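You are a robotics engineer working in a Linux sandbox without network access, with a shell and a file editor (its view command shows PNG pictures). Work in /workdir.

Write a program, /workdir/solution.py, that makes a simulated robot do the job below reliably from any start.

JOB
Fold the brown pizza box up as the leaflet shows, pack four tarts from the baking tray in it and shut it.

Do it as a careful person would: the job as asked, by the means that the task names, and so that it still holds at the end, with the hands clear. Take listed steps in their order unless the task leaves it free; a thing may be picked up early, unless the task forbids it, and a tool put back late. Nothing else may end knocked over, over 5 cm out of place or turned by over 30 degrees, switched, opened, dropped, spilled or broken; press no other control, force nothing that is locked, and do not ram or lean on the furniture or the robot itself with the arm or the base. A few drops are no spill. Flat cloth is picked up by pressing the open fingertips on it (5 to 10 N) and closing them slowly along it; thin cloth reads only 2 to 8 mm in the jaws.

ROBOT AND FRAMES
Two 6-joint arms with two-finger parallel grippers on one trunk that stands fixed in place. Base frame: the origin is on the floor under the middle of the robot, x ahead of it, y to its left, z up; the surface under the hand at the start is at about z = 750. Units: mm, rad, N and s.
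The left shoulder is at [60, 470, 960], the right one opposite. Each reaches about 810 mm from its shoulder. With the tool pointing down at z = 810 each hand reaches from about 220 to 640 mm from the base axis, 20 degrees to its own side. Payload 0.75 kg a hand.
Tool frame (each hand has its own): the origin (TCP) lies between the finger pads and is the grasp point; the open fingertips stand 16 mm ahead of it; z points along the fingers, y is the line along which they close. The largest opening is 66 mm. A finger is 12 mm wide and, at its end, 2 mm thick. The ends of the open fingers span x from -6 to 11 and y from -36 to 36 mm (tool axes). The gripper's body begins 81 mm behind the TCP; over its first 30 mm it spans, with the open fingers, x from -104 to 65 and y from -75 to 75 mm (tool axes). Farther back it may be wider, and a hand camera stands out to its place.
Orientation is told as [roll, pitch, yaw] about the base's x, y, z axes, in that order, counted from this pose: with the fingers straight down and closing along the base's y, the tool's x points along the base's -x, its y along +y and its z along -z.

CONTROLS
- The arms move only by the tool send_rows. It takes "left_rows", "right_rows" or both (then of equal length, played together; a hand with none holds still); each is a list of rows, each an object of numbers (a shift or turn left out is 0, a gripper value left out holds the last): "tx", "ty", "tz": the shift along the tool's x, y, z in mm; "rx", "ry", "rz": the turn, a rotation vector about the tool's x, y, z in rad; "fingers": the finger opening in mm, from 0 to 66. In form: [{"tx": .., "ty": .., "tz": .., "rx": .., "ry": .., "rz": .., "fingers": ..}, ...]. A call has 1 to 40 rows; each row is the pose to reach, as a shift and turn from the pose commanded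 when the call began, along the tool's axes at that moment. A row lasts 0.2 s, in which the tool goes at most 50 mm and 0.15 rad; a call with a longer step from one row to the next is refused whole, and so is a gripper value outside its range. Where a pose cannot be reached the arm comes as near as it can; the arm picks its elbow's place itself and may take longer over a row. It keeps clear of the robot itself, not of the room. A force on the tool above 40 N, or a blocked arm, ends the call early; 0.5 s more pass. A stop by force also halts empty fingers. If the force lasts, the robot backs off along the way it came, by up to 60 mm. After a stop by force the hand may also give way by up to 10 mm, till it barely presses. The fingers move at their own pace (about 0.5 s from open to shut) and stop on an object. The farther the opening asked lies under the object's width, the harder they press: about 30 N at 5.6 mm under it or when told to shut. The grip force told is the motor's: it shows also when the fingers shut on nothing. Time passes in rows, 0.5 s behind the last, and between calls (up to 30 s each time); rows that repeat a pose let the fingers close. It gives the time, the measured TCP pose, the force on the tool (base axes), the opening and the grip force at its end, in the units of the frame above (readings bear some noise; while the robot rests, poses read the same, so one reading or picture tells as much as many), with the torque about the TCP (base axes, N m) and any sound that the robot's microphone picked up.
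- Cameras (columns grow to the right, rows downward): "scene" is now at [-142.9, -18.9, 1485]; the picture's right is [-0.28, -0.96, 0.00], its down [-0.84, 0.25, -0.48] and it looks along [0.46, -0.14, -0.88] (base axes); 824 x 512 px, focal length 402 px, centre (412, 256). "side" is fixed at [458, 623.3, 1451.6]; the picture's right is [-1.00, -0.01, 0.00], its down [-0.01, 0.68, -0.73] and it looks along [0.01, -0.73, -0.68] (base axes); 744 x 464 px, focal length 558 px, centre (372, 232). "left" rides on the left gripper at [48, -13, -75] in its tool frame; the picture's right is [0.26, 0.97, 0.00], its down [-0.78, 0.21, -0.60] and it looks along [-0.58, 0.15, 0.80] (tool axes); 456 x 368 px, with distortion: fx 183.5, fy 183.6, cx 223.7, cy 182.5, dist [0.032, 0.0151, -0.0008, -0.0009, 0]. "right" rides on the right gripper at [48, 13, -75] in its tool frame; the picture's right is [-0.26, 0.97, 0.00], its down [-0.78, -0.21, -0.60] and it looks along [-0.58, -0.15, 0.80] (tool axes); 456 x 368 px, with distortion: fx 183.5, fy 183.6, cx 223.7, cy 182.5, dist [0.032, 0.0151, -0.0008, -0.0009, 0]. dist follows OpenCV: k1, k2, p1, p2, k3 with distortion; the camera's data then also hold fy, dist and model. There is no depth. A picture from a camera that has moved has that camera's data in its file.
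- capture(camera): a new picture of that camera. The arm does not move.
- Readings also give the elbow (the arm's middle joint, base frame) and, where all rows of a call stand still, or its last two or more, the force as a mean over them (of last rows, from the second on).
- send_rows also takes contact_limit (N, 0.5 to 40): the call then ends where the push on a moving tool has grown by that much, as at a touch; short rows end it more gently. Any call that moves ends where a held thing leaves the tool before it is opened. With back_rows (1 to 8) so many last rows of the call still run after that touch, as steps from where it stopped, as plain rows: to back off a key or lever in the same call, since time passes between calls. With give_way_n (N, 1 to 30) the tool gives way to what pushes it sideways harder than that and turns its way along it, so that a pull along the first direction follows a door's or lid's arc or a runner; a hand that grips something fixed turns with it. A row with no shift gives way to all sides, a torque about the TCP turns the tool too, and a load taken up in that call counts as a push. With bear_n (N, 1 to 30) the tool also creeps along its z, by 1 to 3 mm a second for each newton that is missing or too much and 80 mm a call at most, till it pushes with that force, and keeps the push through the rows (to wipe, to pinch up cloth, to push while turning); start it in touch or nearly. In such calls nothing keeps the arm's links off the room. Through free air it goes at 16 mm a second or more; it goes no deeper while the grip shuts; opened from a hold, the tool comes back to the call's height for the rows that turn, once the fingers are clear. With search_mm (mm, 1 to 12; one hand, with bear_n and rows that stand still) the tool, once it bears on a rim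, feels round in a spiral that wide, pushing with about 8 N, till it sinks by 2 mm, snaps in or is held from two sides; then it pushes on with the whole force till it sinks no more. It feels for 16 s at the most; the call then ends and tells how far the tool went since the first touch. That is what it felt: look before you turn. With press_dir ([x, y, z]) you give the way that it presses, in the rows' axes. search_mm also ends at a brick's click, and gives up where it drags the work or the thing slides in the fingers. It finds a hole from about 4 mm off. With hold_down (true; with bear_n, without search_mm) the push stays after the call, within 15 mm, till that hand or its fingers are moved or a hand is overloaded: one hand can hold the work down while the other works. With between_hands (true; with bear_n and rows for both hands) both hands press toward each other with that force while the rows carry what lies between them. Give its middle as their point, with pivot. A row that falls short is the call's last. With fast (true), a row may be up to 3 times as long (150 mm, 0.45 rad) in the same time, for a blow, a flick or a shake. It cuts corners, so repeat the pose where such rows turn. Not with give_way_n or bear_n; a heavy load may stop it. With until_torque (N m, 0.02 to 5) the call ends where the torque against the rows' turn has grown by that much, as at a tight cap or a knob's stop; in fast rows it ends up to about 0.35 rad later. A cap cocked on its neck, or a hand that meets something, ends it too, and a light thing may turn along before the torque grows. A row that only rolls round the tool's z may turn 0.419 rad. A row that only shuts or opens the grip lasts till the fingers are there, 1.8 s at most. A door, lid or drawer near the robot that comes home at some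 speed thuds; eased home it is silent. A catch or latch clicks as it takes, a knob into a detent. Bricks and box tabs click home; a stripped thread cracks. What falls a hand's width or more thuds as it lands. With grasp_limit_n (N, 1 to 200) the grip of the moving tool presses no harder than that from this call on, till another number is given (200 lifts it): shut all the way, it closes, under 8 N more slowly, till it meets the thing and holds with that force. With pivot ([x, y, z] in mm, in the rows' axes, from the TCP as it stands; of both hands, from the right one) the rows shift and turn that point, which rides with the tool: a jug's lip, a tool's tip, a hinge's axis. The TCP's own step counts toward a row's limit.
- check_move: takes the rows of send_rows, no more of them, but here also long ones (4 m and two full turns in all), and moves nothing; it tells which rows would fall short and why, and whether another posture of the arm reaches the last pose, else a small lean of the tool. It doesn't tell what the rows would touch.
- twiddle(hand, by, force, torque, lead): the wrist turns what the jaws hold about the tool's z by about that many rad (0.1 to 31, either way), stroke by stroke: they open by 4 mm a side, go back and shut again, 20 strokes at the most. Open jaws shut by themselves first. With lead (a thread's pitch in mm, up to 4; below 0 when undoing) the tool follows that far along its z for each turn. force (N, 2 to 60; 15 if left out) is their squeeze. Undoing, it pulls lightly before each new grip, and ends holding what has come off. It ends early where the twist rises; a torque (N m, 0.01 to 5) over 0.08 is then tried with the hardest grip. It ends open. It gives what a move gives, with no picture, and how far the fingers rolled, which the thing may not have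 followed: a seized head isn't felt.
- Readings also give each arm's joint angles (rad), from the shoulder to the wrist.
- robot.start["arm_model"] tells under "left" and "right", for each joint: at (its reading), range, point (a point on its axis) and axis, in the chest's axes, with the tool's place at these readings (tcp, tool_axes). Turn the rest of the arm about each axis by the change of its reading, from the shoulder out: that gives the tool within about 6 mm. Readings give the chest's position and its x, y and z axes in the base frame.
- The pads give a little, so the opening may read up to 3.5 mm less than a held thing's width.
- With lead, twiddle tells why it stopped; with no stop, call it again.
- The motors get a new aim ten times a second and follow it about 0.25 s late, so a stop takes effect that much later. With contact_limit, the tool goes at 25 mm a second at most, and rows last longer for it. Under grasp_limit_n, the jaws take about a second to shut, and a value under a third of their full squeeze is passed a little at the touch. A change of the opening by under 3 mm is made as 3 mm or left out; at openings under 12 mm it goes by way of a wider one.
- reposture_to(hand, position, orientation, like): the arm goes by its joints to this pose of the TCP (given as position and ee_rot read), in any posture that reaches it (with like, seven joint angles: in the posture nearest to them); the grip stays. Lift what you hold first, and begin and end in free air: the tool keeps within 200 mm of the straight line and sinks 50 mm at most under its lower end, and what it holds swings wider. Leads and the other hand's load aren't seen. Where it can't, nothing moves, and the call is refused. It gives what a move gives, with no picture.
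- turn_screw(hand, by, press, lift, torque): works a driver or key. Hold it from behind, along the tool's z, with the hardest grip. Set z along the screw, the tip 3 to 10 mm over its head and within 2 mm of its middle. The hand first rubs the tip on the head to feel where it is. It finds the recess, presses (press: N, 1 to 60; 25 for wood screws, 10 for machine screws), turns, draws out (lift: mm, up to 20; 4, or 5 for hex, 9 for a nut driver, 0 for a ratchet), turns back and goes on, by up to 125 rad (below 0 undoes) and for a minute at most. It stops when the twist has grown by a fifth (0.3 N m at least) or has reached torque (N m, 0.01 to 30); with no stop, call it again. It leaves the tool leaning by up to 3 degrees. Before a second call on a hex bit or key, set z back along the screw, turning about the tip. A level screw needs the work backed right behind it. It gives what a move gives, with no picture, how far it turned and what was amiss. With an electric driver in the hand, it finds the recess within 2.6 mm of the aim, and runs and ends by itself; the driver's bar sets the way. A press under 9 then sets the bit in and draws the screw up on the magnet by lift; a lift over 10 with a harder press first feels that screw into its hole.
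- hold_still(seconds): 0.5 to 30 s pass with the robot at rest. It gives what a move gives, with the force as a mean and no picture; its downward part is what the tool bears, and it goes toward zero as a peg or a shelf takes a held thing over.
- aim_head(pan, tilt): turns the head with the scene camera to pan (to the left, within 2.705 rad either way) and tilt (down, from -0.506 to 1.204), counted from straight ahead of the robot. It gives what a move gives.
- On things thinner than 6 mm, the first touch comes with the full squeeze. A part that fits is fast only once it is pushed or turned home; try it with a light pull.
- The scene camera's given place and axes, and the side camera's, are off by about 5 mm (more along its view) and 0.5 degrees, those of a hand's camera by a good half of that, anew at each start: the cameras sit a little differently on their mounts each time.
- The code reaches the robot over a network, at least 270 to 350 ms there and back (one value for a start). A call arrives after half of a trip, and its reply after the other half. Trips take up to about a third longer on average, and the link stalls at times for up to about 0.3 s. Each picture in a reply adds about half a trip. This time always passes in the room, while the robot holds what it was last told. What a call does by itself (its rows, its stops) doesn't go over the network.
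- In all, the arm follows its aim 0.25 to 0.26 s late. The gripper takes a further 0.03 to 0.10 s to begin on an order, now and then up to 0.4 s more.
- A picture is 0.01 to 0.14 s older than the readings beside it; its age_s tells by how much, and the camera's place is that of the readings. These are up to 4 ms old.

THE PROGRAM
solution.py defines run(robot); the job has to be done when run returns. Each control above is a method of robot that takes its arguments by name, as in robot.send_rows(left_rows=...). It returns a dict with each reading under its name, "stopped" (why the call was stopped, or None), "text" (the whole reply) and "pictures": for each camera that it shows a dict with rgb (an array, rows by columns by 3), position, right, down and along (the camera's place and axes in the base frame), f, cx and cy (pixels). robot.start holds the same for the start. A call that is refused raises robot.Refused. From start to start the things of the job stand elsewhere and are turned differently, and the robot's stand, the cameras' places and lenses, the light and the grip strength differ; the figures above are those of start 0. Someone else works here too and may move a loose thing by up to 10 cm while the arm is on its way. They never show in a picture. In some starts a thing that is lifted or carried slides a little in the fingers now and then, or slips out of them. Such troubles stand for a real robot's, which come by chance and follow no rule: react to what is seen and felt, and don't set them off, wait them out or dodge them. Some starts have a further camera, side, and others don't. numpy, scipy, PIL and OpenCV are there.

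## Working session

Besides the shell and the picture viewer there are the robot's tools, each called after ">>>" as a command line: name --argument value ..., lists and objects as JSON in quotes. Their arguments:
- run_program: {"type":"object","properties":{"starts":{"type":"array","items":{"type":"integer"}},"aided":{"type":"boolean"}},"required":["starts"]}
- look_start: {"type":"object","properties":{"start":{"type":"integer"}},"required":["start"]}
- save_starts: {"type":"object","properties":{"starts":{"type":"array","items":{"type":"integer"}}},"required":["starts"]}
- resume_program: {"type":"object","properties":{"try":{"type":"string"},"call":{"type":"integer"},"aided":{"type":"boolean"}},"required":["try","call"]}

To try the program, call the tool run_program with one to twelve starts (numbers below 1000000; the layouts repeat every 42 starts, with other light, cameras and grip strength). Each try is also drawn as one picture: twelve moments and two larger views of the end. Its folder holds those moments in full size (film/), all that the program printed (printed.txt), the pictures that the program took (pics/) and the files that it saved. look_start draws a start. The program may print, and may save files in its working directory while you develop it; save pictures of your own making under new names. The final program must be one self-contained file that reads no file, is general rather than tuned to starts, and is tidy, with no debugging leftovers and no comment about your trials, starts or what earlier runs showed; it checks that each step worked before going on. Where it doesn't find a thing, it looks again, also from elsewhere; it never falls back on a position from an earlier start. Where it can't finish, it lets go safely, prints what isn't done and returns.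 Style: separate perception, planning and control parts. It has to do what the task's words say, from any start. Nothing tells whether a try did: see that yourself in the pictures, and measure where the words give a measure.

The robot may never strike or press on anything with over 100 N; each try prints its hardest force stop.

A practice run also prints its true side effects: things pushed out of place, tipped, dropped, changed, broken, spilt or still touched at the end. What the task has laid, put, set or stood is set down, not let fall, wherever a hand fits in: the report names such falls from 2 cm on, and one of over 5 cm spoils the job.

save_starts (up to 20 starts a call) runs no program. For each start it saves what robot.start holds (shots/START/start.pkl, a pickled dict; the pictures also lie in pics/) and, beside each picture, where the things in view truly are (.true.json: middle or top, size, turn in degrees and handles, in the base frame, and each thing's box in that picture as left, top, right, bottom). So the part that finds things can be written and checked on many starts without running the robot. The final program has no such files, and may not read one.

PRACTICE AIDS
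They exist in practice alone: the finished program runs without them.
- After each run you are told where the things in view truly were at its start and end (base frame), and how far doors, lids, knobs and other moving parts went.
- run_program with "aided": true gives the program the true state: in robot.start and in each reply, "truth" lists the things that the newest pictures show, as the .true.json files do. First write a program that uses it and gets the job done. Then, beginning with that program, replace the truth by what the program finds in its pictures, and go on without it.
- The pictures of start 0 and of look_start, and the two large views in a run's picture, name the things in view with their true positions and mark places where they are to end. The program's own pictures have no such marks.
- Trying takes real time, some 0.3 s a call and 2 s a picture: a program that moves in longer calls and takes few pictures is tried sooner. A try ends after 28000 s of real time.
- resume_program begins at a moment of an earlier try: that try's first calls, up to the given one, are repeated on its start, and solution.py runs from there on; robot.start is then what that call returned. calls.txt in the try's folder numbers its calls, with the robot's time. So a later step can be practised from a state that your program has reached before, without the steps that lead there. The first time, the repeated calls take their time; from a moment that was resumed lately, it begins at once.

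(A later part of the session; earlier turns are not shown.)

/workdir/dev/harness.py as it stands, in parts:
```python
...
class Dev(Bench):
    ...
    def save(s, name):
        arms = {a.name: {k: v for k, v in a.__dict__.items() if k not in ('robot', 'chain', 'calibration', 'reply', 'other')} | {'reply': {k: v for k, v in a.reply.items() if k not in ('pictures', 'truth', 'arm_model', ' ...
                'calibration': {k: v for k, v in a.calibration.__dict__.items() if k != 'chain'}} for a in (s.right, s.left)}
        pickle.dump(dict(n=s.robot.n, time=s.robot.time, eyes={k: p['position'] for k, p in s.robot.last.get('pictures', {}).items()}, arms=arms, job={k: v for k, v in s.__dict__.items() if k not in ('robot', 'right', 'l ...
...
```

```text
truly, at the start (base frame, mm): brown pizza box middle [354.0, -120.0, 751.0], turned 176.0 degrees; tart middle [512.0, 95.0, 764.0], turned 13.0 degrees; brown pizza box inside top [354.0, -121.0, 753.0], turned 176.0 degrees; tart middle [515.0, 213.0, 764.0], turned -137.0 degrees; tart middle [454.0, 156.0, 764.0], turned -87.0 degrees; tart middle [573.0, 152.0, 764.0], turned -37.0 degrees; brown pizza box front wall middle [362.0, -4.0, 751.0], turned to -0.0 degrees (shut 90.0, open 0.0); brown pizza box wall top middle [364.0, 23.0, 751.0], turned to -0.0 degrees (shut 90.0, open 0.0); brown pizza box inner wall middle [366.0, 50.0, 751.0], turned to 0.0 degrees (shut 90.0, open 0.0); brown pizza box right side middle [243.0, -112.0, 751.0], turned to 0.0 degrees (shut 90.0, open 0.0); baking tray middle [514.0, 154.0, 754.0], turned -137.0 degrees; brown pizza box right front ear middle [252.0, 6.0, 751.0], turned to -0.0 degrees (shut 90.0, open 0.0); brown pizza box left side middle [464.0, -128.0, 751.0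], turned to 0.0 degrees (shut 90.0, open 0.0); brown pizza box left front ear middle [472.0, -10.0, 751.0], turned to -0.0 degrees (shut 90.0, open 0.0); brown pizza box back wall middle [345.0, -235.0, 751.0], turned to -0.0 degrees (shut 90.0, open 0.0); brown pizza box right back ear middle [235.0, -227.0, 751.0], turned to 0.0 degrees (shut 90.0, open 0.0)
truly, at the end (base frame, mm): brown pizza box middle [368.0, -196.0, 751.0], turned 179.0 degrees; tart middle [339.0, -221.0, 763.0], turned -21.0 degrees; brown pizza box inside top [368.0, -197.0, 753.0], turned 179.0 degrees; tart middle [393.0, -223.0, 763.0], turned -28.0 degrees; tart middle [404.0, -161.0, 763.0], turned -78.0 degrees; tart middle [341.0, -159.0, 763.0], turned -170.0 degrees; red towel middle [366.0, 490.0, 771.0], its own corners [[396.0, 541.0, 751.0], [410.0, 427.0, 751.0], [364.0, 452.0, 787.0], [339.0, 596.0, 751.0]], 27% lying open; brown pizza box right back ear middle [307.0, -283.0, 776.0], turned to 89.4 degrees (shut 90.0, open 0.0); brown pizza box back wall middle [366.0, -288.0, 776.0], turned to 87.5 degrees (shut 90.0, open 0.0); brown pizza box left back ear middle [426.0, -286.0, 776.0], turned to 89.4 degrees (shut 90.0, open 0.0); baking tray middle [514.0, 154.0, 754.0], turned -137.0 degrees
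truly, parts that move: brown pizza box front wall turns from 90 (shut) to 0 (open) degrees: -0 at the start, -0.3 to 90.6 on the way, 89.4 at the end; brown pizza box wall top turns from 90 (shut) to 0 (open) degrees: -0 at the start, -0.5 to 95.1 on the way, 92.1 at the end; brown pizza box inner wall turns from 90 (shut) to 0 (open) degrees: 0 at the start, -0.1 to 147.2 on the way, 87.2 at the end; brown pizza box right side turns from 90 (shut) to 0 (open) degrees: 0 at the start, 0 to 138.8 on the way, 89.9 at the end; brown pizza box right front ear turns from 90 (shut) to 0 (open) degrees: -0 at the start, -8.9 to 149.9 on the way, 89.6 at the end; brown pizza box left side turns from 90 (shut) to 0 (open) degrees: 0 at the start, 0 to 141.1 on the way, 89.5 at the end; brown pizza box left front ear turns from 90 (shut) to 0 (open) degrees: -0 at the start, -13.7 to 145.1 on the way, 89.6 at the end; brown pizza box back wall turns from 90 (shut) to 0 (open) degrees: -0 at the start, -3.4 to 90.5 on the way, 87.5 at the end
The box is folded, packed with four tarts and shut.

start 37: the program ran to its end; ended at 1692 s after 693 calls; force stops 2, the hardest at 43 N; side effects: none; picture: runs/093_start37/film.png
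truly, at the start (base frame, mm): brown pizza box middle [449.0, -247.0, 751.0], turned 174.0 degrees; tart middle [417.0, 121.0, 764.0], turned -55.0 degrees; brown pizza box inside top [449.0, -248.0, 753.0], turned 174.0 degrees; tart middle [438.0, 202.0, 764.0], turned -105.0 degrees; tart middle [519.0, 181.0, 764.0], turned -5.0 degrees; tart middle [498.0, 100.0, 764.0], turned 45.0 degrees; brown pizza box right front ear middle [352.0, -118.0, 751.0], turned to -0.0 degrees (shut 90.0, open 0.0); brown pizza box right side middle [339.0, -235.0, 751.0], turned to 0.0 degrees (shut 90.0, open 0.0); baking tray middle [468.0, 151.0, 754.0], turned -105.0 degrees; brown pizza box front wall middle [462.0, -132.0, 751.0], turned to -0.0 degrees (shut 90.0, open 0.0); brown pizza box wall top middle [464.0, -104.0, 751.0], turned to -0.0 degrees (shut 90.0, open 0.0); brown pizza box inner wall middle [467.0, -78.0, 751.0], turned to 0.0 degrees (shut 90.0, open 0.0); brown pizza box right back ear middle [327.0, -349.0, 751.0], turned to 0.0 degrees (shut 90.0, open 0.0); brown pizza box back wall middle [437.0, -362.0, 751.0], turned to -0.0 degrees (shut 90.0, open 0.0); brown pizza box left front ear middle [572.0, -142.0, 751.0], turned to -0.0 degrees (shut 90.0, open 0.0); brown pizza box left side middle [559.0, -259.0, 751.0], turned to 0.0 degrees (shut 90.0, open 0.0)
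truly, at the end (base frame, mm): brown pizza box middle [360.0, -200.0, 751.0], turned 178.0 degrees; tart middle [328.0, -227.0, 763.0], turned -81.0 degrees; brown pizza box inside top [360.0, -202.0, 753.0], turned 178.0 degrees; tart middle [388.0, -225.0, 763.0], turned 107.0 degrees; tart middle [394.0, -166.0, 763.0], turned -137.0 degrees; tart middle [333.0, -161.0, 763.0], turned -38.0 degrees; red towel middle [366.0, 440.0, 771.0], its own corners [[396.0, 491.0, 751.0], [410.0, 377.0, 751.0], [364.0, 402.0, 787.0], [339.0, 546.0, 751.0]], 27% lying open; baking tray middle [468.0, 151.0, 754.0], turned -105.0 degrees; brown pizza box right back ear middle [297.0, -286.0, 775.0], turned to 89.4 degrees (shut 90.0, open 0.0); brown pizza box back wall middle [357.0, -293.0, 776.0], turned to 87.4 degrees (shut 90.0, open 0.0); brown pizza box left back ear middle [416.0, -291.0, 776.0], turned to 89.4 degrees (shut 90.0, open 0.0)
truly, parts that move: brown pizza box right front ear turns from 90 (shut) to 0 (open) degrees: -0 at the start, -16 to 148.9 on the way, 89.6 at the end; brown pizza box right side turns from 90 (shut) to 0 (open) degrees: 0 at the start, 0 to 141.8 on the way, 90 at the end; brown pizza box front wall turns from 90 (shut) to 0 (open) degrees: -0 at the start, -0.2 to 90.6 on the way, 89.4 at the end; brown pizza box wall top turns from 90 (shut) to 0 (open) degrees: -0 at the start, -0 to 95.1 on the way, 91.5 at the end; brown pizza box inner wall turns from 90 (shut) to 0 (open) degrees: 0 at the start, -0.5 to 155.1 on the way, 87.8 at the end; brown pizza box right back ear turns from 90 (shut) to 0 (open) degrees: 0 at the start, -16 to 150.3 on the way, 89.4 at the end; brown pizza box back wall turns from 90 (shut) to 0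 (open) degrees: -0 at the start, -3.9 to 90.5 on the way, 87.4 at the end; brown pizza box left front ear turns from 90 (shut) to 0 (open) degrees: -0 at the start, -2.4 to 149.1 on the way, 89.6 at the end
Setback: the right arm was stopped in row 25 (right hand): the force on the tool passed its limit at 43 N (the readings are from after the stop); the commanded pose is now the measured one.
The box is folded, packed with four tarts and shut.

start 38: the program ran to its end; ended at 1529 s after 649 calls; force stops 1, the hardest at 41 N; side effects: none; picture: runs/093_start38/film.png
truly, at the start (base frame, mm): brown pizza box middle [463.0, -265.0, 751.0], turned 177.0 degrees; tart middle [451.0, 74.0, 764.0], turned 14.0 degrees; brown pizza box inside top [463.0, -267.0, 753.0], turned 177.0 degrees; tart middle [392.0, 134.0, 764.0], turned -86.0 degrees; tart middle [511.0, 132.0, 764.0], turned -36.0 degrees; tart middle [452.0, 192.0, 764.0], turned -136.0 degrees; brown pizza box right side middle [352.0, -260.0, 751.0], turned to 0.0 degrees (shut 90.0, open 0.0); brown pizza box right front ear middle [358.0, -142.0, 751.0], turned to -0.0 degrees (shut 90.0, open 0.0); brown pizza box right back ear middle [347.0, -375.0, 751.0], turned to 0.0 degrees (shut 90.0, open 0.0); brown pizza box front wall middle [468.0, -149.0, 751.0], turned to -0.0 degrees (shut 90.0, open 0.0); baking tray middle [452.0, 133.0, 754.0], turned -136.0 degrees; brown pizza box back wall middle [457.0, -381.0, 751.0], turned to -0.0 degrees (shut 90.0, open 0.0); brown pizza box wall top middle [470.0, -122.0, 751.0], turned to -0.0 degrees (shut 90.0, open 0.0); brown pizza box inner wall middle [471.0, -95.0, 751.0], turned to 0.0 degrees (shut 90.0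, open 0.0); brown pizza box left side middle [573.0, -270.0, 751.0], turned to 0.0 degrees (shut 90.0, open 0.0); brown pizza box left front ear middle [579.0, -153.0, 751.0], turned to -0.0 degrees (shut 90.0, open 0.0)
truly, at the end (base frame, mm): brown pizza box middle [367.0, -199.0, 751.0], turned 180.0 degrees; tart middle [341.0, -219.0, 763.0], turned -8.0 degrees; tart middle [392.0, -226.0, 763.0], turned -18.0 degrees; tart middle [401.0, -162.0, 763.0], turned -66.0 degrees; tart middle [338.0, -162.0, 763.0], turned -169.0 degrees; red towel middle [416.0, 440.0, 771.0], its own corners [[446.0, 491.0, 751.0], [460.0, 377.0, 751.0], [414.0, 402.0, 787.0], [389.0, 546.0, 751.0]], 27% lying open; brown pizza box right back ear middle [307.0, -287.0, 775.0], turned to 89.4 degrees (shut 90.0, open 0.0); baking tray middle [452.0, 133.0, 754.0], turned -136.0 degrees; brown pizza box back wall middle [367.0, -292.0, 776.0], turned to 87.7 degrees (shut 90.0, open 0.0); brown pizza box left back ear middle [426.0, -288.0, 776.0], turned to 89.4 degrees (shut 90.0, open 0.0)
truly, parts that move: brown pizza box right side turns from 90 (shut) to 0 (open) degrees: 0 at the start, 0 to 139.8 on the way, 90 at the end; brown pizza box right front ear turns from 90 (shut) to 0 (open) degrees: -0 at the start, -10.9 to 146.5 on the way, 89.6 at the end; brown pizza box right back ear turns from 90 (shut) to 0 (open) degrees: 0 at the start, -10.9 to 150 on the way, 89.4 at the end; brown pizza box front wall turns from 90 (shut) to 0 (open) degrees: -0 at the start, -0.5 to 90.6 on the way, 89.5 at the end; brown pizza box back wall turns from 90 (shut) to 0 (open) degrees: -0 at the start, -3.3 to 90.5 on the way, 87.7 at the end; brown pizza box wall top turns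 from 90 (shut) to 0 (open) degrees: -0 at the start, -0 to 95.1 on the way, 89.9 at the end; brown pizza box inner wall turns from 90 (shut) to 0 (open) degrees: 0 at the start, 0 to 155.6 on the way, 90.7 at the end; brown pizza box left side turns from 90 (shut) to 0 (open) degrees: 0 at the start, 0 to 137.8 on the way, 89.6 at the end
Setback: the right arm was stopped in row 25 (right hand): the force on the tool passed its limit at 41 N (the readings are from after the stop); the commanded pose is now the measured one.
The box is folded, packed with four tarts and shut.

start 39: the program ran to its end; ended at 1705 s after 690 calls; force stops 0; side effects: none; picture: runs/093_start39/film.png
truly, at the start (base frame, mm): brown pizza box middle [334.0, -280.0, 751.0], turned 157.0 degrees; tart middle [470.0, 97.0, 764.0], turned 22.0 degrees; brown pizza box inside top [333.0, -282.0, 753.0], turned 157.0 degrees; tart middle [487.0, 15.0, 764.0], turned 72.0 degrees; tart middle [387.0, 81.0, 764.0], turned -78.0 degrees; tart middle [404.0, -2.0, 764.0], turned -28.0 degrees; baking tray middle [437.0, 48.0, 754.0], turned -78.0 degrees; brown pizza box front wall middle [379.0, -174.0, 751.0], turned to -0.0 degrees (shut 90.0, open 0.0); brown pizza box wall top middle [389.0, -148.0, 751.0], turned to -0.0 degrees (shut 90.0, open 0.0); brown pizza box inner wall middle [400.0, -123.0, 751.0], turned to 0.0 degrees (shut 90.0, open 0.0); brown pizza box right front ear middle [278.0, -129.0, 751.0], turned to -0.0 degrees (shut 90.0, open 0.0); brown pizza box right side middle [232.0, -237.0, 751.0], turned to 0.0 degrees (shut 90.0, open 0.0); brown pizza box left front ear middle [481.0, -215.0, 751.0], turned to -0.0 degrees (shut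 90.0, open 0.0); brown pizza box left side middle [436.0, -323.0, 751.0], turned to 0.0 degrees (shut 90.0, open 0.0); brown pizza box back wall middle [289.0, -387.0, 751.0], turned to -0.0 degrees (shut 90.0, open 0.0); brown pizza box left back ear middle [391.0, -429.0, 751.0], turned to 0.0 degrees (shut 90.0, open 0.0)
truly, at the end (base frame, mm): brown pizza box middle [345.0, -206.0, 751.0], turned 175.0 degrees; tart middle [311.0, -233.0, 763.0], turned -40.0 degrees; brown pizza box inside top [345.0, -208.0, 753.0], turned 175.0 degrees; tart middle [374.0, -238.0, 763.0], turned -6.0 degrees; tart middle [376.0, -179.0, 763.0], turned 53.0 degrees; tart middle [316.0, -171.0, 763.0], turned -1.0 degrees; red towel middle [316.0, 390.0, 771.0], its own corners [[346.0, 441.0, 751.0], [360.0, 327.0, 751.0], [314.0, 352.0, 787.0], [289.0, 496.0, 751.0]], 27% lying open; brown pizza box back wall middle [337.0, -299.0, 776.0], turned to 87.5 degrees (shut 90.0, open 0.0); brown pizza box left back ear middle [397.0, -300.0, 776.0], turned to 89.4 degrees (shut 90.0, open 0.0); brown pizza box lid middle [345.0, -213.0, 796.0], turned to 94.6 degrees (shut 90.0, open 0.0)
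truly, parts that move: brown pizza box front wall turns from 90 (shut) to 0 (open) degrees: -0 at the start, -2 to 90.6 on the way, 89.4 at the end; brown pizza box wall top turns from 90 (shut) to 0 (open) degrees: -0 at the start, -0.1 to 95.1 on the way, 92.4 at the end; brown pizza box inner wall turns from 90 (shut) to 0 (open) degrees: 0 at the start, -0.1 to 136.1 on the way, 86.8 at the end; brown pizza box right front ear turns from 90 (shut) to 0 (open) degrees: -0 at the start, -27.9 to 147.6 on the way, 89.6 at the end; brown pizza box right side turns from 90 (shut) to 0 (open) degrees: 0 at the start, 0 to 146.7 on the way, 90.5 at the end; brown pizza box left front ear turns from 90 (shut) to 0 (open) degrees: -0 at the start, -7.1 to 146.2 on the way, 89.6 at the end; brown pizza box left side turns from 90 (shut) to 0 (open) degrees: 0 at the start, 0 to 139.5 on the way, 89.6 at the end; brown pizza box back wall turns from 90 (shut) to 0 (open) degrees: -0 at the start, -0.4 to 90.5 on the way, 87.5 at the end
The box is folded, packed with four tarts and shut.

start 40: the program ran to its end; ended at 1895 s after 761 calls; force stops 0; side effects: none; picture: runs/093_start40/film.png
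truly, at the start (base frame, mm): brown pizza box middle [455.0, -224.0, 751.0], turned 171.0 degrees; tart middle [426.0, 65.0, 764.0], turned 54.0 degrees; brown pizza box inside top [455.0, -225.0, 753.0], turned 171.0 degrees; tart middle [408.0, 183.0, 764.0], turned -156.0 degrees; tart middle [359.0, 115.0, 764.0], turned 154.0 degrees; tart middle [476.0, 133.0, 764.0], turned 104.0 degrees; baking tray middle [417.0, 124.0, 754.0], turned 54.0 degrees; brown pizza box right front ear middle [365.0, -90.0, 751.0], turned to -0.0 degrees (shut 90.0, open 0.0); brown pizza box right side middle [346.0, -206.0, 751.0], turned to 0.0 degrees (shut 90.0, open 0.0); brown pizza box front wall middle [474.0, -109.0, 751.0], turned to -0.0 degrees (shut 90.0, open 0.0); brown pizza box wall top middle [478.0, -82.0, 751.0], turned to -0.0 degrees (shut 90.0, open 0.0); brown pizza box inner wall middle [482.0, -56.0, 751.0], turned to 0.0 degrees (shut 90.0, open 0.0); brown pizza box right back ear middle [328.0, -320.0, 751.0], turned to 0.0 degrees (shut 90.0, open 0.0); brown pizza box back wall middle [437.0, -338.0, 751.0], turned to -0.0 degrees (shut 90.0, open 0.0); red towel middle [366.0, 490.0, 771.0], its own corners [[396.0, 541.0, 751.0], [410.0, 427.0, 751.0], [364.0, 452.0, 787.0], [339.0, 596.0, 751.0]], 27% lying open; brown pizza box left front ear middle [583.0, -125.0, 751.0], turned to -0.0 degrees (shut 90.0, open 0.0)
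truly, at the end (base frame, mm): brown pizza box middle [357.0, -184.0, 751.0], turned 177.0 degrees; tart middle [324.0, -210.0, 763.0], turned 32.0 degrees; brown pizza box inside top [357.0, -186.0, 753.0], turned 177.0 degrees; tart middle [382.0, -209.0, 763.0], turned -134.0 degrees; tart middle [390.0, -148.0, 763.0], turned 75.0 degrees; tart middle [329.0, -144.0, 763.0], turned 174.0 degrees; red towel middle [366.0, 490.0, 771.0], its own corners [[396.0, 541.0, 751.0], [410.0, 427.0, 751.0], [364.0, 452.0, 787.0], [339.0, 596.0, 751.0]], 27% lying open; baking tray middle [417.0, 124.0, 754.0], turned 54.0 degrees; brown pizza box right back ear middle [293.0, -270.0, 776.0], turned to 89.4 degrees (shut 90.0, open 0.0); brown pizza box back wall middle [353.0, -277.0, 776.0], turned to 87.4 degrees (shut 90.0, open 0.0); brown pizza box left back ear middle [413.0, -275.0, 776.0], turned to 89.4 degrees (shut 90.0, open 0.0)
truly, parts that move: brown pizza box right front ear turns from 90 (shut) to 0 (open) degrees: -0 at the start, -12.5 to 150.1 on the way, 89.6 at the end; brown pizza box right side turns from 90 (shut) to 0 (open) degrees: 0 at the start, 0 to 140.5 on the way, 89.5 at the end; brown pizza box front wall turns from 90 (shut) to 0 (open) degrees: -0 at the start, -0.4 to 90.6 on the way, 89.4 at the end; brown pizza box wall top turns from 90 (shut) to 0 (open) degrees: -0 at the start, -1 to 95.1 on the way, 90.9 at the end; brown pizza box inner wall turns from 90 (shut) to 0 (open) degrees: 0 at the start, -0.4 to 155.1 on the way, 88.4 at the end; brown pizza box right back ear turns from 90 (shut) to 0 (open) degrees: 0 at the start, -12.5 to 149.6 on the way, 89.4 at the end; brown pizza box back wall turns from 90 (shut) to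 0 (open) degrees: -0 at the start, -2.9 to 90.7 on the way, 87.4 at the end; brown pizza box left front ear turns from 90 (shut) to 0 (open) degrees: -0 at the start, -5.1 to 149.9 on the way, 89.6 at the end
The box is folded, packed with four tarts and shut.

start 41: the program ran to its end; ended at 1618 s after 651 calls; force stops 1, the hardest at 40 N; side effects: none; picture: runs/093_start41/film.png
truly, at the start (base frame, mm): brown pizza box middle [421.0, -352.0, 751.0], turned -149.0 degrees; tart middle [334.0, 120.0, 764.0], turned -122.0 degrees; brown pizza box inside top [422.0, -353.0, 753.0], turned -149.0 degrees; tart middle [416.0, 34.0, 764.0], turned 88.0 degrees; tart middle [332.0, 36.0, 764.0], turned -172.0 degrees; tart middle [418.0, 118.0, 764.0], turned 138.0 degrees; brown pizza box inner wall middle [334.0, -205.0, 751.0], turned to 0.0 degrees (shut 90.0, open 0.0); brown pizza box wall top middle [348.0, -229.0, 751.0], turned to -0.0 degrees (shut 90.0, open 0.0); brown pizza box front wall middle [362.0, -252.0, 751.0], turned to -0.0 degrees (shut 90.0, open 0.0); brown pizza box left front ear middle [456.0, -194.0, 751.0], turned to -0.0 degrees (shut 90.0, open 0.0); brown pizza box right front ear middle [266.0, -307.0, 751.0], turned to -0.0 degrees (shut 90.0, open 0.0); baking tray middle [375.0, 77.0, 754.0], turned 88.0 degrees; brown pizza box left side middle [516.0, -295.0, 751.0], turned to 0.0 degrees (shut 90.0, open 0.0); brown pizza box right side middle [326.0, -408.0, 751.0], turned to 0.0 degrees (shut 90.0, open 0.0); brown pizza box back wall middle [480.0, -451.0, 751.0], turned to -0.0 degrees (shut 90.0, open 0.0); brown pizza box left back ear middle [575.0, -395.0, 751.0], turned to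 0.0 degrees (shut 90.0, open 0.0)
truly, at the end (base frame, mm): brown pizza box middle [345.0, -197.0, 751.0], turned 177.0 degrees; tart middle [313.0, -220.0, 763.0], turned 169.0 degrees; brown pizza box inside top [345.0, -199.0, 753.0], turned 177.0 degrees; tart middle [372.0, -225.0, 763.0], turned 152.0 degrees; tart middle [378.0, -162.0, 763.0], turned -147.0 degrees; tart middle [316.0, -158.0, 763.0], turned 105.0 degrees; red towel middle [366.0, 340.0, 771.0], its own corners [[396.0, 391.0, 751.0], [410.0, 277.0, 751.0], [364.0, 302.0, 787.0], [339.0, 446.0, 751.0]], 27% lying open; brown pizza box right back ear middle [281.0, -283.0, 775.0], turned to 89.4 degrees (shut 90.0, open 0.0); brown pizza box back wall middle [341.0, -290.0, 776.0], turned to 87.4 degrees (shut 90.0, open 0.0); brown pizza box left back ear middle [400.0, -289.0, 776.0], turned to 89.4 degrees (shut 90.0, open 0.0); baking tray middle [375.0, 77.0, 754.0], turned 88.0 degrees
truly, parts that move: brown pizza box inner wall turns from 90 (shut) to 0 (open) degrees: 0 at the start, 0 to 151.6 on the way, 87.1 at the end; brown pizza box wall top turns from 90 (shut) to 0 (open) degrees: -0 at the start, -0.1 to 95.1 on the way, 92.1 at the end; brown pizza box front wall turns from 90 (shut) to 0 (open) degrees: -0 at the start, -0.4 to 90.6 on the way, 89.4 at the end; brown pizza box left front ear turns from 90 (shut) to 0 (open) degrees: -0 at the start, -5 to 150.5 on the way, 89.6 at the end; brown pizza box right front ear turns from 90 (shut) to 0 (open) degrees: -0 at the start, -21.2 to 148.8 on the way, 89.6 at the end; brown pizza box left side turns from 90 (shut) to 0 (open) degrees: 0 at the start, 0 to 137.8 on the way, 89.5 at the end; brown pizza box right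 side turns from 90 (shut) to 0 (open) degrees: 0 at the start, 0 to 143.7 on the way, 90 at the end; brown pizza box back wall turns from 90 (shut) to 0 (open) degrees: -0 at the start, -3.6 to 91.1 on the way, 87.4 at the end
Setback: the right arm was stopped in row 12 (right hand): the force on the tool passed its limit at 40 N (the readings are from after the stop); the commanded pose is now the measured one.
The box is folded, packed with four tarts and shut.
```

```bash
cd /workdir; ls runs/093_start32 runs/093_start32/film; ls runs/093_start32/pics | tail -6; python3 - <<'EOF'
import glob
from PIL import Image, ImageDraw
starts=[143,221,32,33,34,35,36,37,38,39,40,41]
W,H=400,323
M=Image.new('RGB',(W*4,H*3))
for i,s in enumerate(starts):
    f=sorted(glob.glob(f'runs/093_start{s}/pics/*left.png'))[-1]
    im=Image.open(f).convert('RGB').resize((W,H)); ImageDraw.Draw(im).text((5,5),str(s),fill='yellow')
    M.paste(im,(i%4*W,i//4*H))
M.save('/tmp/end_left.png')
M=Image.new('RGB',(W*4,300*3))
for i,s in enumerate(starts):
    f=sorted(glob.glob(f'runs/093_start{s}/film/*'))
    im=Image.open(f'runs/093_start{s}/film.png').convert('RGB').crop((200,700,560,970)).resize((W,300),Image.LANCZOS); ImageDraw.Draw(im).text((5,5),str(s),fill='yellow')
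    M.paste(im,(i%4*W,i//4*300))
M.save('/tmp/end_scene.png')
EOF
```

```text
runs/093_start32:
calls.txt
film
film.png
pics
printed.txt
solution.py

runs/093_start32/film:
00_0s.png
01_49s.png
02_87s.png
03_157s.png
04_228s.png
05_362s.png
06_522s.png
07_769s.png
08_891s.png
09_1104s.png
10_1275s.png
11_1506s.png
657_right.json
657_right.png
666_left.json
666_left.png
676_left.json
676_left.png
```

View /tmp/end_left.png

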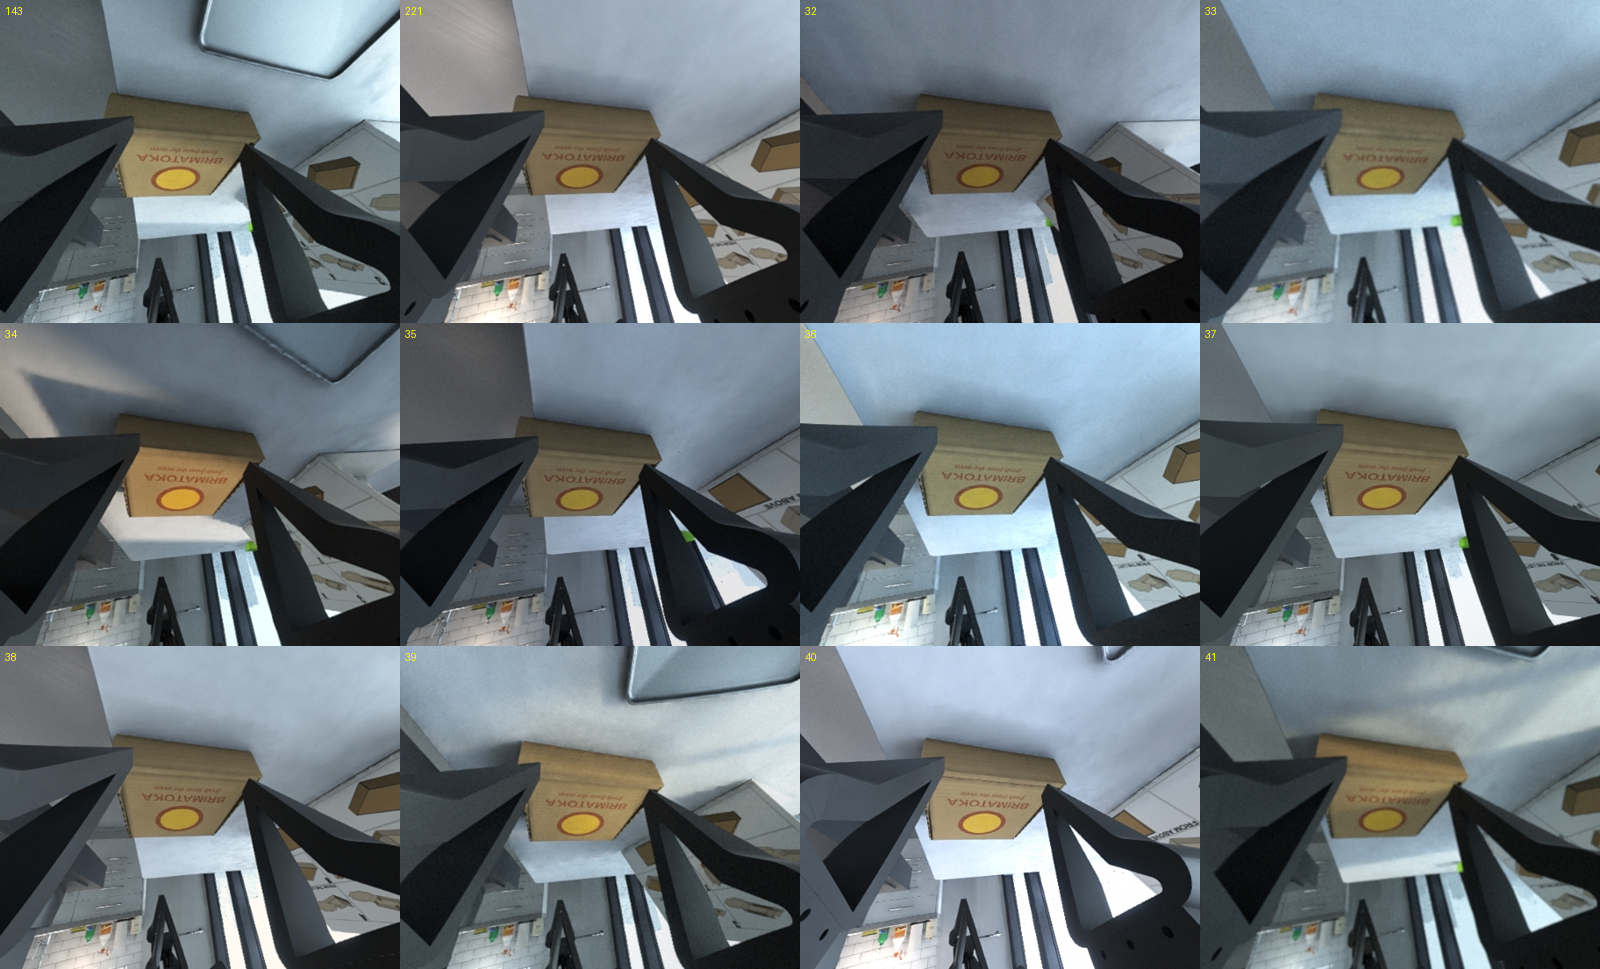

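View /tmp/end_scene.png

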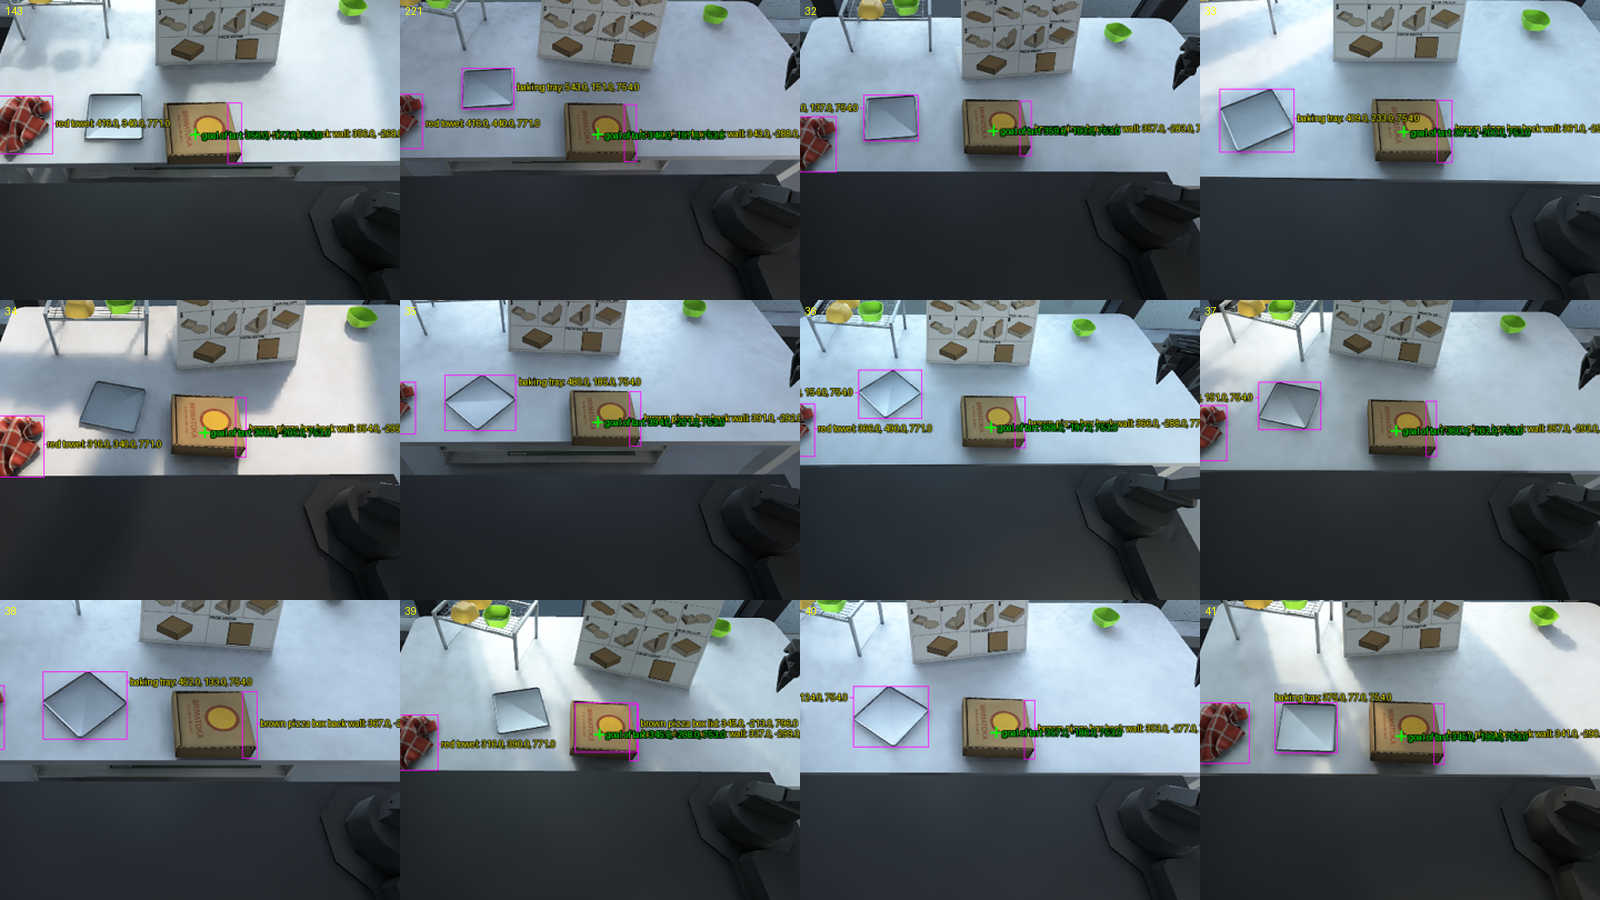

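```bash
cd /workdir && sed -n 1,470p solution.py
```

```text
"""Folds a pizza box from its blank, packs four tarts in it and shuts it.

Lengths are in mm and angles in degrees, except joint angles, which are in rad.
The box frame lies on the table under the middle of the box's floor, with y
toward the roll-over front wall and x toward the side far from the robot.
The tip frame has the tool's axes and lies midway between the fingertips.
"""
import math
from collections import namedtuple
from contextlib import suppress

import cv2
import numpy as np
from scipy.linalg import block_diag
from scipy.spatial.transform import Rotation


# ==========================================================================
# Geometry
# ==========================================================================

def sin(degrees):
    return math.sin(math.radians(degrees))


def cos(degrees):
    return math.cos(math.radians(degrees))


def pose(rotation, position):
    frame = np.eye(4)
    frame[:3, :3] = rotation
    frame[:3, 3] = position
    return frame


def shift(x=0.0, y=0.0, z=0.0):
    return pose(np.eye(3), (x, y, z))


def twist(six):
    """The frame with this shift and rotation vector."""
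    return pose(Rotation.from_rotvec(np.radians(six[3:6])).as_matrix(), six[:3])


def untwist(frame):
    return np.r_[frame[:3, 3], np.degrees(Rotation.from_matrix(frame[:3, :3]).as_rotvec())]


def turn(x=0.0, y=0.0, z=0.0):
    return twist([0, 0, 0, x, y, z])


def inv(frame):
    return pose(frame[:3, :3].T, -frame[:3, :3].T @ frame[:3, 3])


def apply(frame, points):
    return np.asarray(points, float) @ frame[:3, :3].T + frame[:3, 3]


def blend(a, b, share):
    return a @ twist(untwist(inv(a) @ b) * share)


def heading(frame):
    return math.degrees(math.atan2(frame[1, 0], frame[0, 0]))


def square_up(columns):
    """The rotation nearest to three measured axes."""
    u, _, v = np.linalg.svd(np.array(columns, float).T)
    return u @ v


def unit(vectors):
    return vectors / (np.linalg.norm(vectors, axis=-1, keepdims=True) + 1e-9)


def slopes(function, at, step=0.02):
    """The Jacobian of a function, by differences."""
    middle = function(at)
    return np.array([(function(at + step * e) - middle) / step for e in np.eye(len(at))]).T


def inside(polygon, points):
    a = np.asarray(polygon, float)
    b = np.roll(a, -1, 0)
    x, y = points[:, :1], points[:, 1:2]
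    with np.errstate(all='ignore'):
        crossing = a[:, 0] + (y - a[:, 1]) * (b[:, 0] - a[:, 0]) / (b[:, 1] - a[:, 1])
        return (((a[:, 1] > y) != (b[:, 1] > y)) & (x < crossing)).sum(1) % 2 == 1


DOWN = turn(y=180)
TIP = shift(3.7, 0, 16)
OPEN = 66.0
TABLE = 750.0


class Chain:
    """One arm's six joints, from the robot's own arm model."""
    USED = [0, 1, 3, 4, 5, 6]

    def __init__(self, model, chest):
        self.zero = np.array(model['at'])[self.USED]
        self.limits = np.array(model['range'])[self.USED]
        self.points = np.array(model['point'])[self.USED] + chest
        self.axes = unit(np.array(model['axis'])[self.USED])
        self.tool = pose(square_up(model['tool_axes']), np.array(model['tcp']) + chest)
        self.shoulder = self.points[1]

    def forward(self, joints):
        """The tool's frame and its Jacobian."""
        frame, axes, points = np.eye(4), [], []
        turns = Rotation.from_rotvec(self.axes * (joints - self.zero)[:, None]).as_matrix()
        for axis, point, rotation in zip(self.axes, self.points, turns):
            axes.append(frame[:3, :3] @ axis)
            points.append(frame[:3, :3] @ point + frame[:3, 3])
            frame = frame @ pose(rotation, point - rotation @ point)
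        frame = frame @ self.tool
        return frame, np.vstack([np.cross(axes, frame[:3, 3] - points).T, np.transpose(axes)])

    def frame(self, joints):
        return self.forward(joints)[0]

    def solve(self, target, joints):
        """The joints nearest to the given ones that reach the target, and what they miss it by."""
        weights = np.array([1, 1, 1, 200, 200, 200.0])
        for _ in range(60):
            frame, jacobian = self.forward(joints)
            rotation = Rotation.from_matrix(target[:3, :3] @ frame[:3, :3].T).as_rotvec()
            error = np.r_[target[:3, 3] - frame[:3, 3], rotation] * weights
            if np.abs(error).max() < 0.02:
                break
            jacobian = jacobian * weights[:, None]
            step = np.linalg.solve(jacobian.T @ jacobian + 9 * np.eye(6), jacobian.T @ error)
            joints = joints + step / max(1, np.abs(step).max() / 0.3)
        return joints, np.abs(error).max()


# ==========================================================================
# The box: panels of the flat blank, each hinged to its parent
# ==========================================================================

CARD = 2.8
WALL = 48.0
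SIDES = {'near': -1, 'far': 1}
Panel = namedtuple('Panel', 'parent crease axis outline')


def mirrored(outline):
    return [(-x, y) for x, y in outline[::-1]]


def blank_panels():
    def across(parent, crease, way, half):
        return Panel(parent, (0, crease), (way, 0), half + mirrored(half))

    panels = {
        'floor': across(None, 0, 1, [(86.5, -91.5), (86.5, 91.5)]),
        'front': across('floor', 91.5, 1, [(86.5, 91.5), (86.5, 139.5)]),
        'top': across('front', 139.5, 1, [(82.5, 139.5), (82.5, 146.4)]),
        'inner': across('top', 146.4, 1, [(82.5, 146.4), (82.5, 191.5), (64, 191.5),
                                          (62, 194), (31, 194), (29, 191.5)]),
        'back': across('floor', -91.5, -1, [(86.5, -139.5), (86.5, -91.5)]),
        'lid': across('back', -139.5, -1, [(82, -312), (82, -139.5)]),
        'flap': across('lid', -312, -1, [(66, -350), (77, -312)]),
    }
    for name, sign in SIDES.items():
        place = list if sign > 0 else mirrored
        side = name + ' side'
        panels[side] = Panel('floor', (86.5 * sign, 0), (0, -sign), place(
            [(86.5, -88), (134.5, -88), (134.5, 88), (86.5, 88)]))
        panels[name + ' front ear'] = Panel(side, (0, 88), (1, 0), place(
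            [(89.5, 88), (133, 88), (133, 128), (120, 146.5), (89.5, 146.5)]))
        panels[name + ' back ear'] = Panel(side, (0, -88), (-1, 0), place(
            [(89.5, -142), (120, -142), (133, -124), (133, -88), (89.5, -88)]))
        panels[name + ' wing'] = Panel('lid', (82 * sign, 0), (0, -sign), place(
            [(82, -303), (121, -291), (121, -187), (109, -168), (95, -153), (82, -147)]))
    return panels


PANELS = blank_panels()
SLOTS = [[(x - 18, 82), (x - 18, 87), (x + 18, 87), (x + 18, 82)] for x in (47, -47)]


def panel_frames(folds):
    """For each panel, the map from the flat blank's coordinates to the box frame."""
    frames = {None: np.eye(4)}
    for name, panel in PANELS.items():
        hinge = np.array([*panel.crease, CARD / 2])
        rotation = turn(*np.multiply(panel.axis, folds.get(name, 0.0)))[:3, :3]
        frames[name] = frames[panel.parent] @ pose(rotation, hinge - rotation @ hinge)
    del frames[None]
    return frames


def edge_samples(gap=5.0):
    """Rows of panel number, place and direction along all edges of the blank."""
    rows = []
    for number, (name, panel) in enumerate(PANELS.items()):
        for outline in [panel.outline] + (SLOTS if name == 'floor' else []):
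            corners = np.array(outline, float)
            for a, b in zip(corners, np.roll(corners, -1, 0)):
                count = int(np.linalg.norm(b - a) / gap + 0.1)
                rows += [(number, *(a + (i + 0.5) / count * (b - a)), *unit(b - a)) for i in range(count)]
    return np.array(rows)


EDGES = edge_samples()


def ray_hits(frames, eye, points):
    """Per panel and point, where the ray through the point meets the panel: 1 at the point, inf if never."""
    hits = np.full((len(PANELS), len(points)), np.inf)
    for number, (name, panel) in enumerate(PANELS.items()):
        back = inv(frames[name])
        start = apply(back, eye)
        way = apply(back, points) - start
        with np.errstate(all='ignore'):
            share = (CARD / 2 - start[2]) / way[:, 2]
            spot = start + share[:, None] * way
        met = (share > 0) & inside(panel.outline, spot)
        for slot in SLOTS if name == 'floor' else []:
            met &= ~inside(slot, spot)
        hits[number, met] = share[met]
    return hits


# ==========================================================================
# Perception
# ==========================================================================

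class View:
    """One picture with its camera."""

    def __init__(self, picture):
        self.frame = pose(square_up([picture[k] for k in ('right', 'down', 'along')]), picture['position'])
        self.focal = np.array([picture['f'], picture.get('fy', picture['f'])])
        self.centre = np.array([picture['cx'], picture['cy']]) - 0.5
        self.distortion = np.array(picture.get('dist', np.zeros(5)), float)
        self.image = cv2.GaussianBlur(np.asarray(picture['rgb'], np.float32), (0, 0), 0.6)
        self.size = np.array(self.image.shape[1::-1])
        self.blinds = []

    def project(self, points):
        depth = np.maximum(points[..., 2], 1e-3)
        x, y = points[..., 0] / depth, points[..., 1] / depth
        k1, k2, p1, p2, k3 = self.distortion
        r2 = np.minimum(x * x + y * y, 9)
        k = 1 + r2 * (k1 + r2 * (k2 + r2 * k3))
        bent = [x * k + 2 * p1 * x * y + p2 * (r2 + 2 * x * x), y * k + p1 * (r2 + 2 * y * y) + 2 * p2 * x * y]
        return np.clip(np.stack(bent, -1) * self.focal + self.centre, -9999, 9999)

    def mask_fingers(self, mount, width):
        """Notes, for each finger, the planes through the camera that bound what it hides."""
        back = inv(mount)
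        self.blinds = []
        for sign in (1, -1):
            within = apply(back, (2, sign * (width / 2 + 5), 0))
            planes = [np.cross(apply(back, start), back[:3, :3] @ way)
                      for start, way, _, _ in finger_lines(sign, width)]
            self.blinds.append(unit(np.array([plane * np.sign(plane @ within) for plane in planes])))

    def shows(self, points, margin=3):
        pixels = self.project(points)
        shown = (points[..., 2] > 20) & ((pixels > margin) & (pixels < self.size - 1 - margin)).all(-1)
        for planes in self.blinds:
            shown &= (unit(points) @ planes.T).min(-1) < -margin / self.focal[0]
        return shown

    def sample(self, pixels, image=None):
        pixels = pixels.astype(np.float32)
        return cv2.remap(self.image if image is None else image, pixels[..., 0], pixels[..., 1], cv2.INTER_LINEAR)

    def normals(self, points, along, outward):
        """Pixels of edge points, the edges' outward normals there, and their pixels per mm."""
        pixels = self.project(points)
        run = self.project(points + along) - pixels
        normal = unit(run[:, ::-1] * (1, -1))
        normal *= np.sign(np.sum(normal * (self.project(points + outward) - pixels), 1))[:, None]
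        return pixels, normal, np.linalg.norm(run, axis=1)


def warmth(colour):
    return (colour[..., 0] - colour[..., 2]) / (colour[..., 0] + colour[..., 2] + 30)


def brightness(colour):
    return colour.sum(-1)


def card_to_ground(inner, outer):
    """How clearly brown card gives way to a paler, colder ground."""
    likely = ((brightness(outer) > 0.62 * brightness(inner)) & (brightness(inner) > 40)
              & (inner[..., 2] > 0.3 * inner[..., 0]))
    return likely * (warmth(inner) - warmth(outer)) / 0.07


def dark_to_light(inner, outer):
    return (brightness(outer) - brightness(inner)) / (brightness(outer) + brightness(inner) + 30) / 0.25


def find_edges(view, pixels, normals, reach, contrast):
    """Offsets along the normals of the clearest steps in colour, and whether each is clear enough."""
    steps = np.arange(-reach - 3, reach + 3.01, 0.5)
    profile = view.sample(pixels[:, None] + normals[:, None] * steps[None, :, None])
    smooth = cv2.blur(profile, (3, 1))
    inner, outer, steps = smooth[:, 1:-11], smooth[:, 11:-1], steps[6:-6]
    score = contrast(inner, outer) * (1 - 0.4 * (steps / reach) ** 2)
    rows, best = np.arange(len(pixels)), score.argmax(1)
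    inner, outer = inner[rows, best], outer[rows, best]
    window = profile[rows[:, None], best[:, None] + np.arange(1, 12)]
    mix = np.einsum('nkc,nc->nk', window - outer[:, None], inner - outer)
    mix /= np.sum((inner - outer) ** 2, 1)[:, None] + 1e-6
    return steps[best] - 2.75 + 0.5 * np.clip(mix, 0, 1).sum(1), score[rows, best] > 1


def robust_step(jacobian, offsets, found, scale, prior, at):
    """A step that moves edges onto their offsets, the pictures' information, and what is left over."""
    step = np.zeros(len(at))
    for _ in range(6):
        weights = found / (1 + ((offsets - jacobian @ step) / scale) ** 2) ** 2 / (3 * scale ** 2)
        information = jacobian.T @ (jacobian * weights[:, None])
        step = np.linalg.solve(information + prior, jacobian.T @ (weights * offsets) - prior @ at)
    return step, information, offsets - jacobian @ step


def finger_lines(sign, width):
    """The outline of a fingertip in the tool frame: each line's start, way, outward side and clear stretch."""
    return (((8.8, sign * (width / 2 + 1), 16), (0.163, sign * 0.567, -1), (1, 0, 0), range(2, 23, 2)),
            ((-1.3, sign * width / 2, 16), (1, 0, 0), (0, -sign, 0), range(2, 9)),
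            ((-1.3, sign * width / 2, 16), (-0.35, sign * 0.095, -1), (-1, 0, 0), range(2, 23, 2)))


def find_mount(view, stated):
    """Where a hand camera sits on its tool, from the open fingertips in its picture; None if unclear."""
    rows = [(np.add(start, np.multiply(way, s)), way, outward)
            for sign in (1, -1) for start, way, outward, stretch in finger_lines(sign, OPEN) for s in stretch]
    points, along, outward = np.array(rows, float).transpose(1, 0, 2)
    back = inv(stated)
    for ahead in (0, -8, 8):
        offset = ahead * stated[:3, 2]
        for reach in (14, 8, 4, 3):
            pixels, normals, _ = view.normals(apply(back, points - offset), along @ stated[:3, :3],
                                              outward @ stated[:3, :3])
            offsets, found = find_edges(view, pixels, normals, reach, dark_to_light)
            jacobian = slopes(lambda x: np.sum(view.project(apply(back, points - x)) * normals, 1), offset)
            step, _, left = robust_step(jacobian, offsets, found, max(0.6, reach / 3), np.eye(3) / 64, offset)
            offset += step
        if (found & (np.abs(left) < 0.8)).reshape(2, -1).mean(1).min() > 0.7:
            return shift(*offset) @ stated
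    return None


def tint(view):
    """Each pixel's warmth over that of the white table, and its brightness as a share of the table's."""
    blue = view.image[..., 2]
    table = np.median(view.image[blue >= np.percentile(blue, 88)], axis=0)
    return warmth(view.image) - warmth(table), brightness(view.image) / brightness(table)


def card_map(view):
    """1 where the picture shows card, -1 where it shows the table, 0 where it shows something else."""
    warm, light = tint(view)
    card = np.clip((warm - 0.1) / 0.04, -1, 1)
    return (card * np.where(card > 0, (warm < 0.33) & (light > 0.15), light > 0.5)).astype(np.float32)


def box_probes(eye, folds):
    """Points on the card (sign 1) and on the table round it (sign -1), as seen from an eye in the box frame."""
    frames = panel_frames(folds)
    grid = np.mgrid[-170:171:17, -385:230:17].reshape(2, -1).T.astype(float)
    ring = np.array([(cos(a), sin(a), 0) for a in range(0, 360, 45)])
    on_card = np.vstack([apply(frames[name], np.insert(grid[inside(panel.outline, grid)], 2, CARD, 1))
                         for name, panel in PANELS.items()])
    ground = np.insert(grid, 2, 0, 1)

    def covered(points, radius):
        return np.array([np.isfinite(ray_hits(frames, eye, points + radius * r).min(0)) for r in ring])

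    on_card = on_card[covered(on_card, 4).all(0) & ~covered(on_card, 40).all(0)]
    ground = ground[~covered(ground, 4).any(0) & covered(ground, 32).any(0)]
    return np.vstack([on_card, ground]), np.r_[np.ones(len(on_card)), -np.ones(len(ground))]


def search_box(view, camera, guess, folds, reach, reach_turn):
    """The box's frame on the table that best explains where the picture shows card, and how well (up to 1)."""
    card, back = card_map(view), inv(camera)
    best = None
    for gap, gap_turn in ((14, 7), (4, 2)):
        points, signs = box_probes(apply(inv(guess), camera[:3, 3]), folds)
        line = np.arange(-(reach // gap), reach // gap + 1) * gap
        moves = np.array([(x, y, 0) for x in line for y in line], float)
        best = (-np.inf,)
        for angle in np.arange(-(reach_turn // gap_turn), reach_turn // gap_turn + 1) * gap_turn:
            turned = guess @ turn(z=angle)
            seen = apply(back @ turned, points) + (moves @ back[:3, :3].T)[:, None]
            shown = view.shows(seen)
            votes = (view.sample(view.project(seen), card) * shown) @ signs
            scores = votes / (shown.sum(1) + 40) - np.linalg.norm(moves, axis=1) * 2e-4 - abs(angle) * 4e-4
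            if scores.max() > best[0]:
                best = scores.max(), shift(*moves[scores.argmax()]) @ turned
        guess, reach, reach_turn = best[1], 16, 8
    return guess, best[0]


Outline = namedtuple('Outline', 'panels points pixels normals')


def box_outline(view, seen_at, folds):
    """The card's edges that should stand out against the table; seen_at is the box in the camera's frame."""
    frames = panel_frames(folds)
    panels = EDGES[:, 0].astype(int)
    maps = np.array(list(frames.values()))[panels]
    flat = np.c_[EDGES[:, 1:3], np.full(len(panels), CARD / 2)]
    points = np.einsum('nij,nj->ni', maps[:, :3, :3], flat) + maps[:, :3, 3]
    along, face = np.einsum('nij,nj->ni', maps[:, :3, :2], EDGES[:, 3:5]), maps[:, :3, 2]
    eye = inv(seen_at)[:3, 3]
    distance = np.linalg.norm(points - eye, axis=1)
    outward = unit(np.cross(along, points - eye))
    outward *= np.sign(np.sum(outward * np.cross(along, face), 1))[:, None]
    hits = ray_hits(frames, eye, points)
    hits[panels, np.arange(len(panels))] = np.inf
    good = hits.min(0) > 1 - 2.5 / distance
    skin = np.sign(np.sum(outward * face, 1)) * CARD / 2
    flat[:, 2] += skin
    points += face * skin[:, None]
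    pixel = distance / view.focal[0]
    for gap in (1.5, 3.5):
        good &= np.isinf(ray_hits(frames, eye, points + outward * (gap * pixel)[:, None]).min(0))
    points = apply(seen_at, points)
    pixels, normals, scale = view.normals(points, along @ seen_at[:3, :3].T, outward @ seen_at[:3, :3].T)
    good &= view.shows(points, 4) & (scale * pixel > 0.25)
    return Outline(panels[good], flat[good], pixels[good], normals[good])


Fit = namedtuple('Fit', 'seen_at shape information matched missed surprise')


def clarity(fit):
    """Near 1 where the picture shows all the edges that it should, below 0 where a fifth of them are missing."""
    return (fit.matched - 4 * fit.missed) / (fit.matched + fit.missed + 20) if fit else -np.inf


class Shape:
    """The angles of the creases that have been bent, and their covariance."""

    def __init__(self, folds=(), doubt=np.zeros((0, 0))):
        self.folds, self.doubt = dict(folds), doubt

    def guessing(self, guess, spread):
        folds = {**self.folds, **guess}
        doubt = np.pad(self.doubt, (0, len(folds) - len(self.folds))) + 0.5 * np.eye(len(folds))
        for number, name in enumerate(folds):
            if name in guess:
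                doubt[number] = doubt[:, number] = 0
                doubt[number, number] = spread ** 2
        return Shape(folds, doubt)


def fit_box(view, seen_at, pivot, doubt, shape, reaches=(22, 14, 9, 5, 3, 3)):
    """Adjusts the box's place in the camera's frame (as a twist about the pivot, with covariance
    doubt) and its shape, till the outline lies on the picture's edges."""
    prior = np.linalg.inv(block_diag(doubt, shape.doubt))
    change = np.zeros(len(prior))

    def state(x):
        bent = {name: angle + by for (name, angle), by in zip(shape.folds.items(), x[6:])}
```

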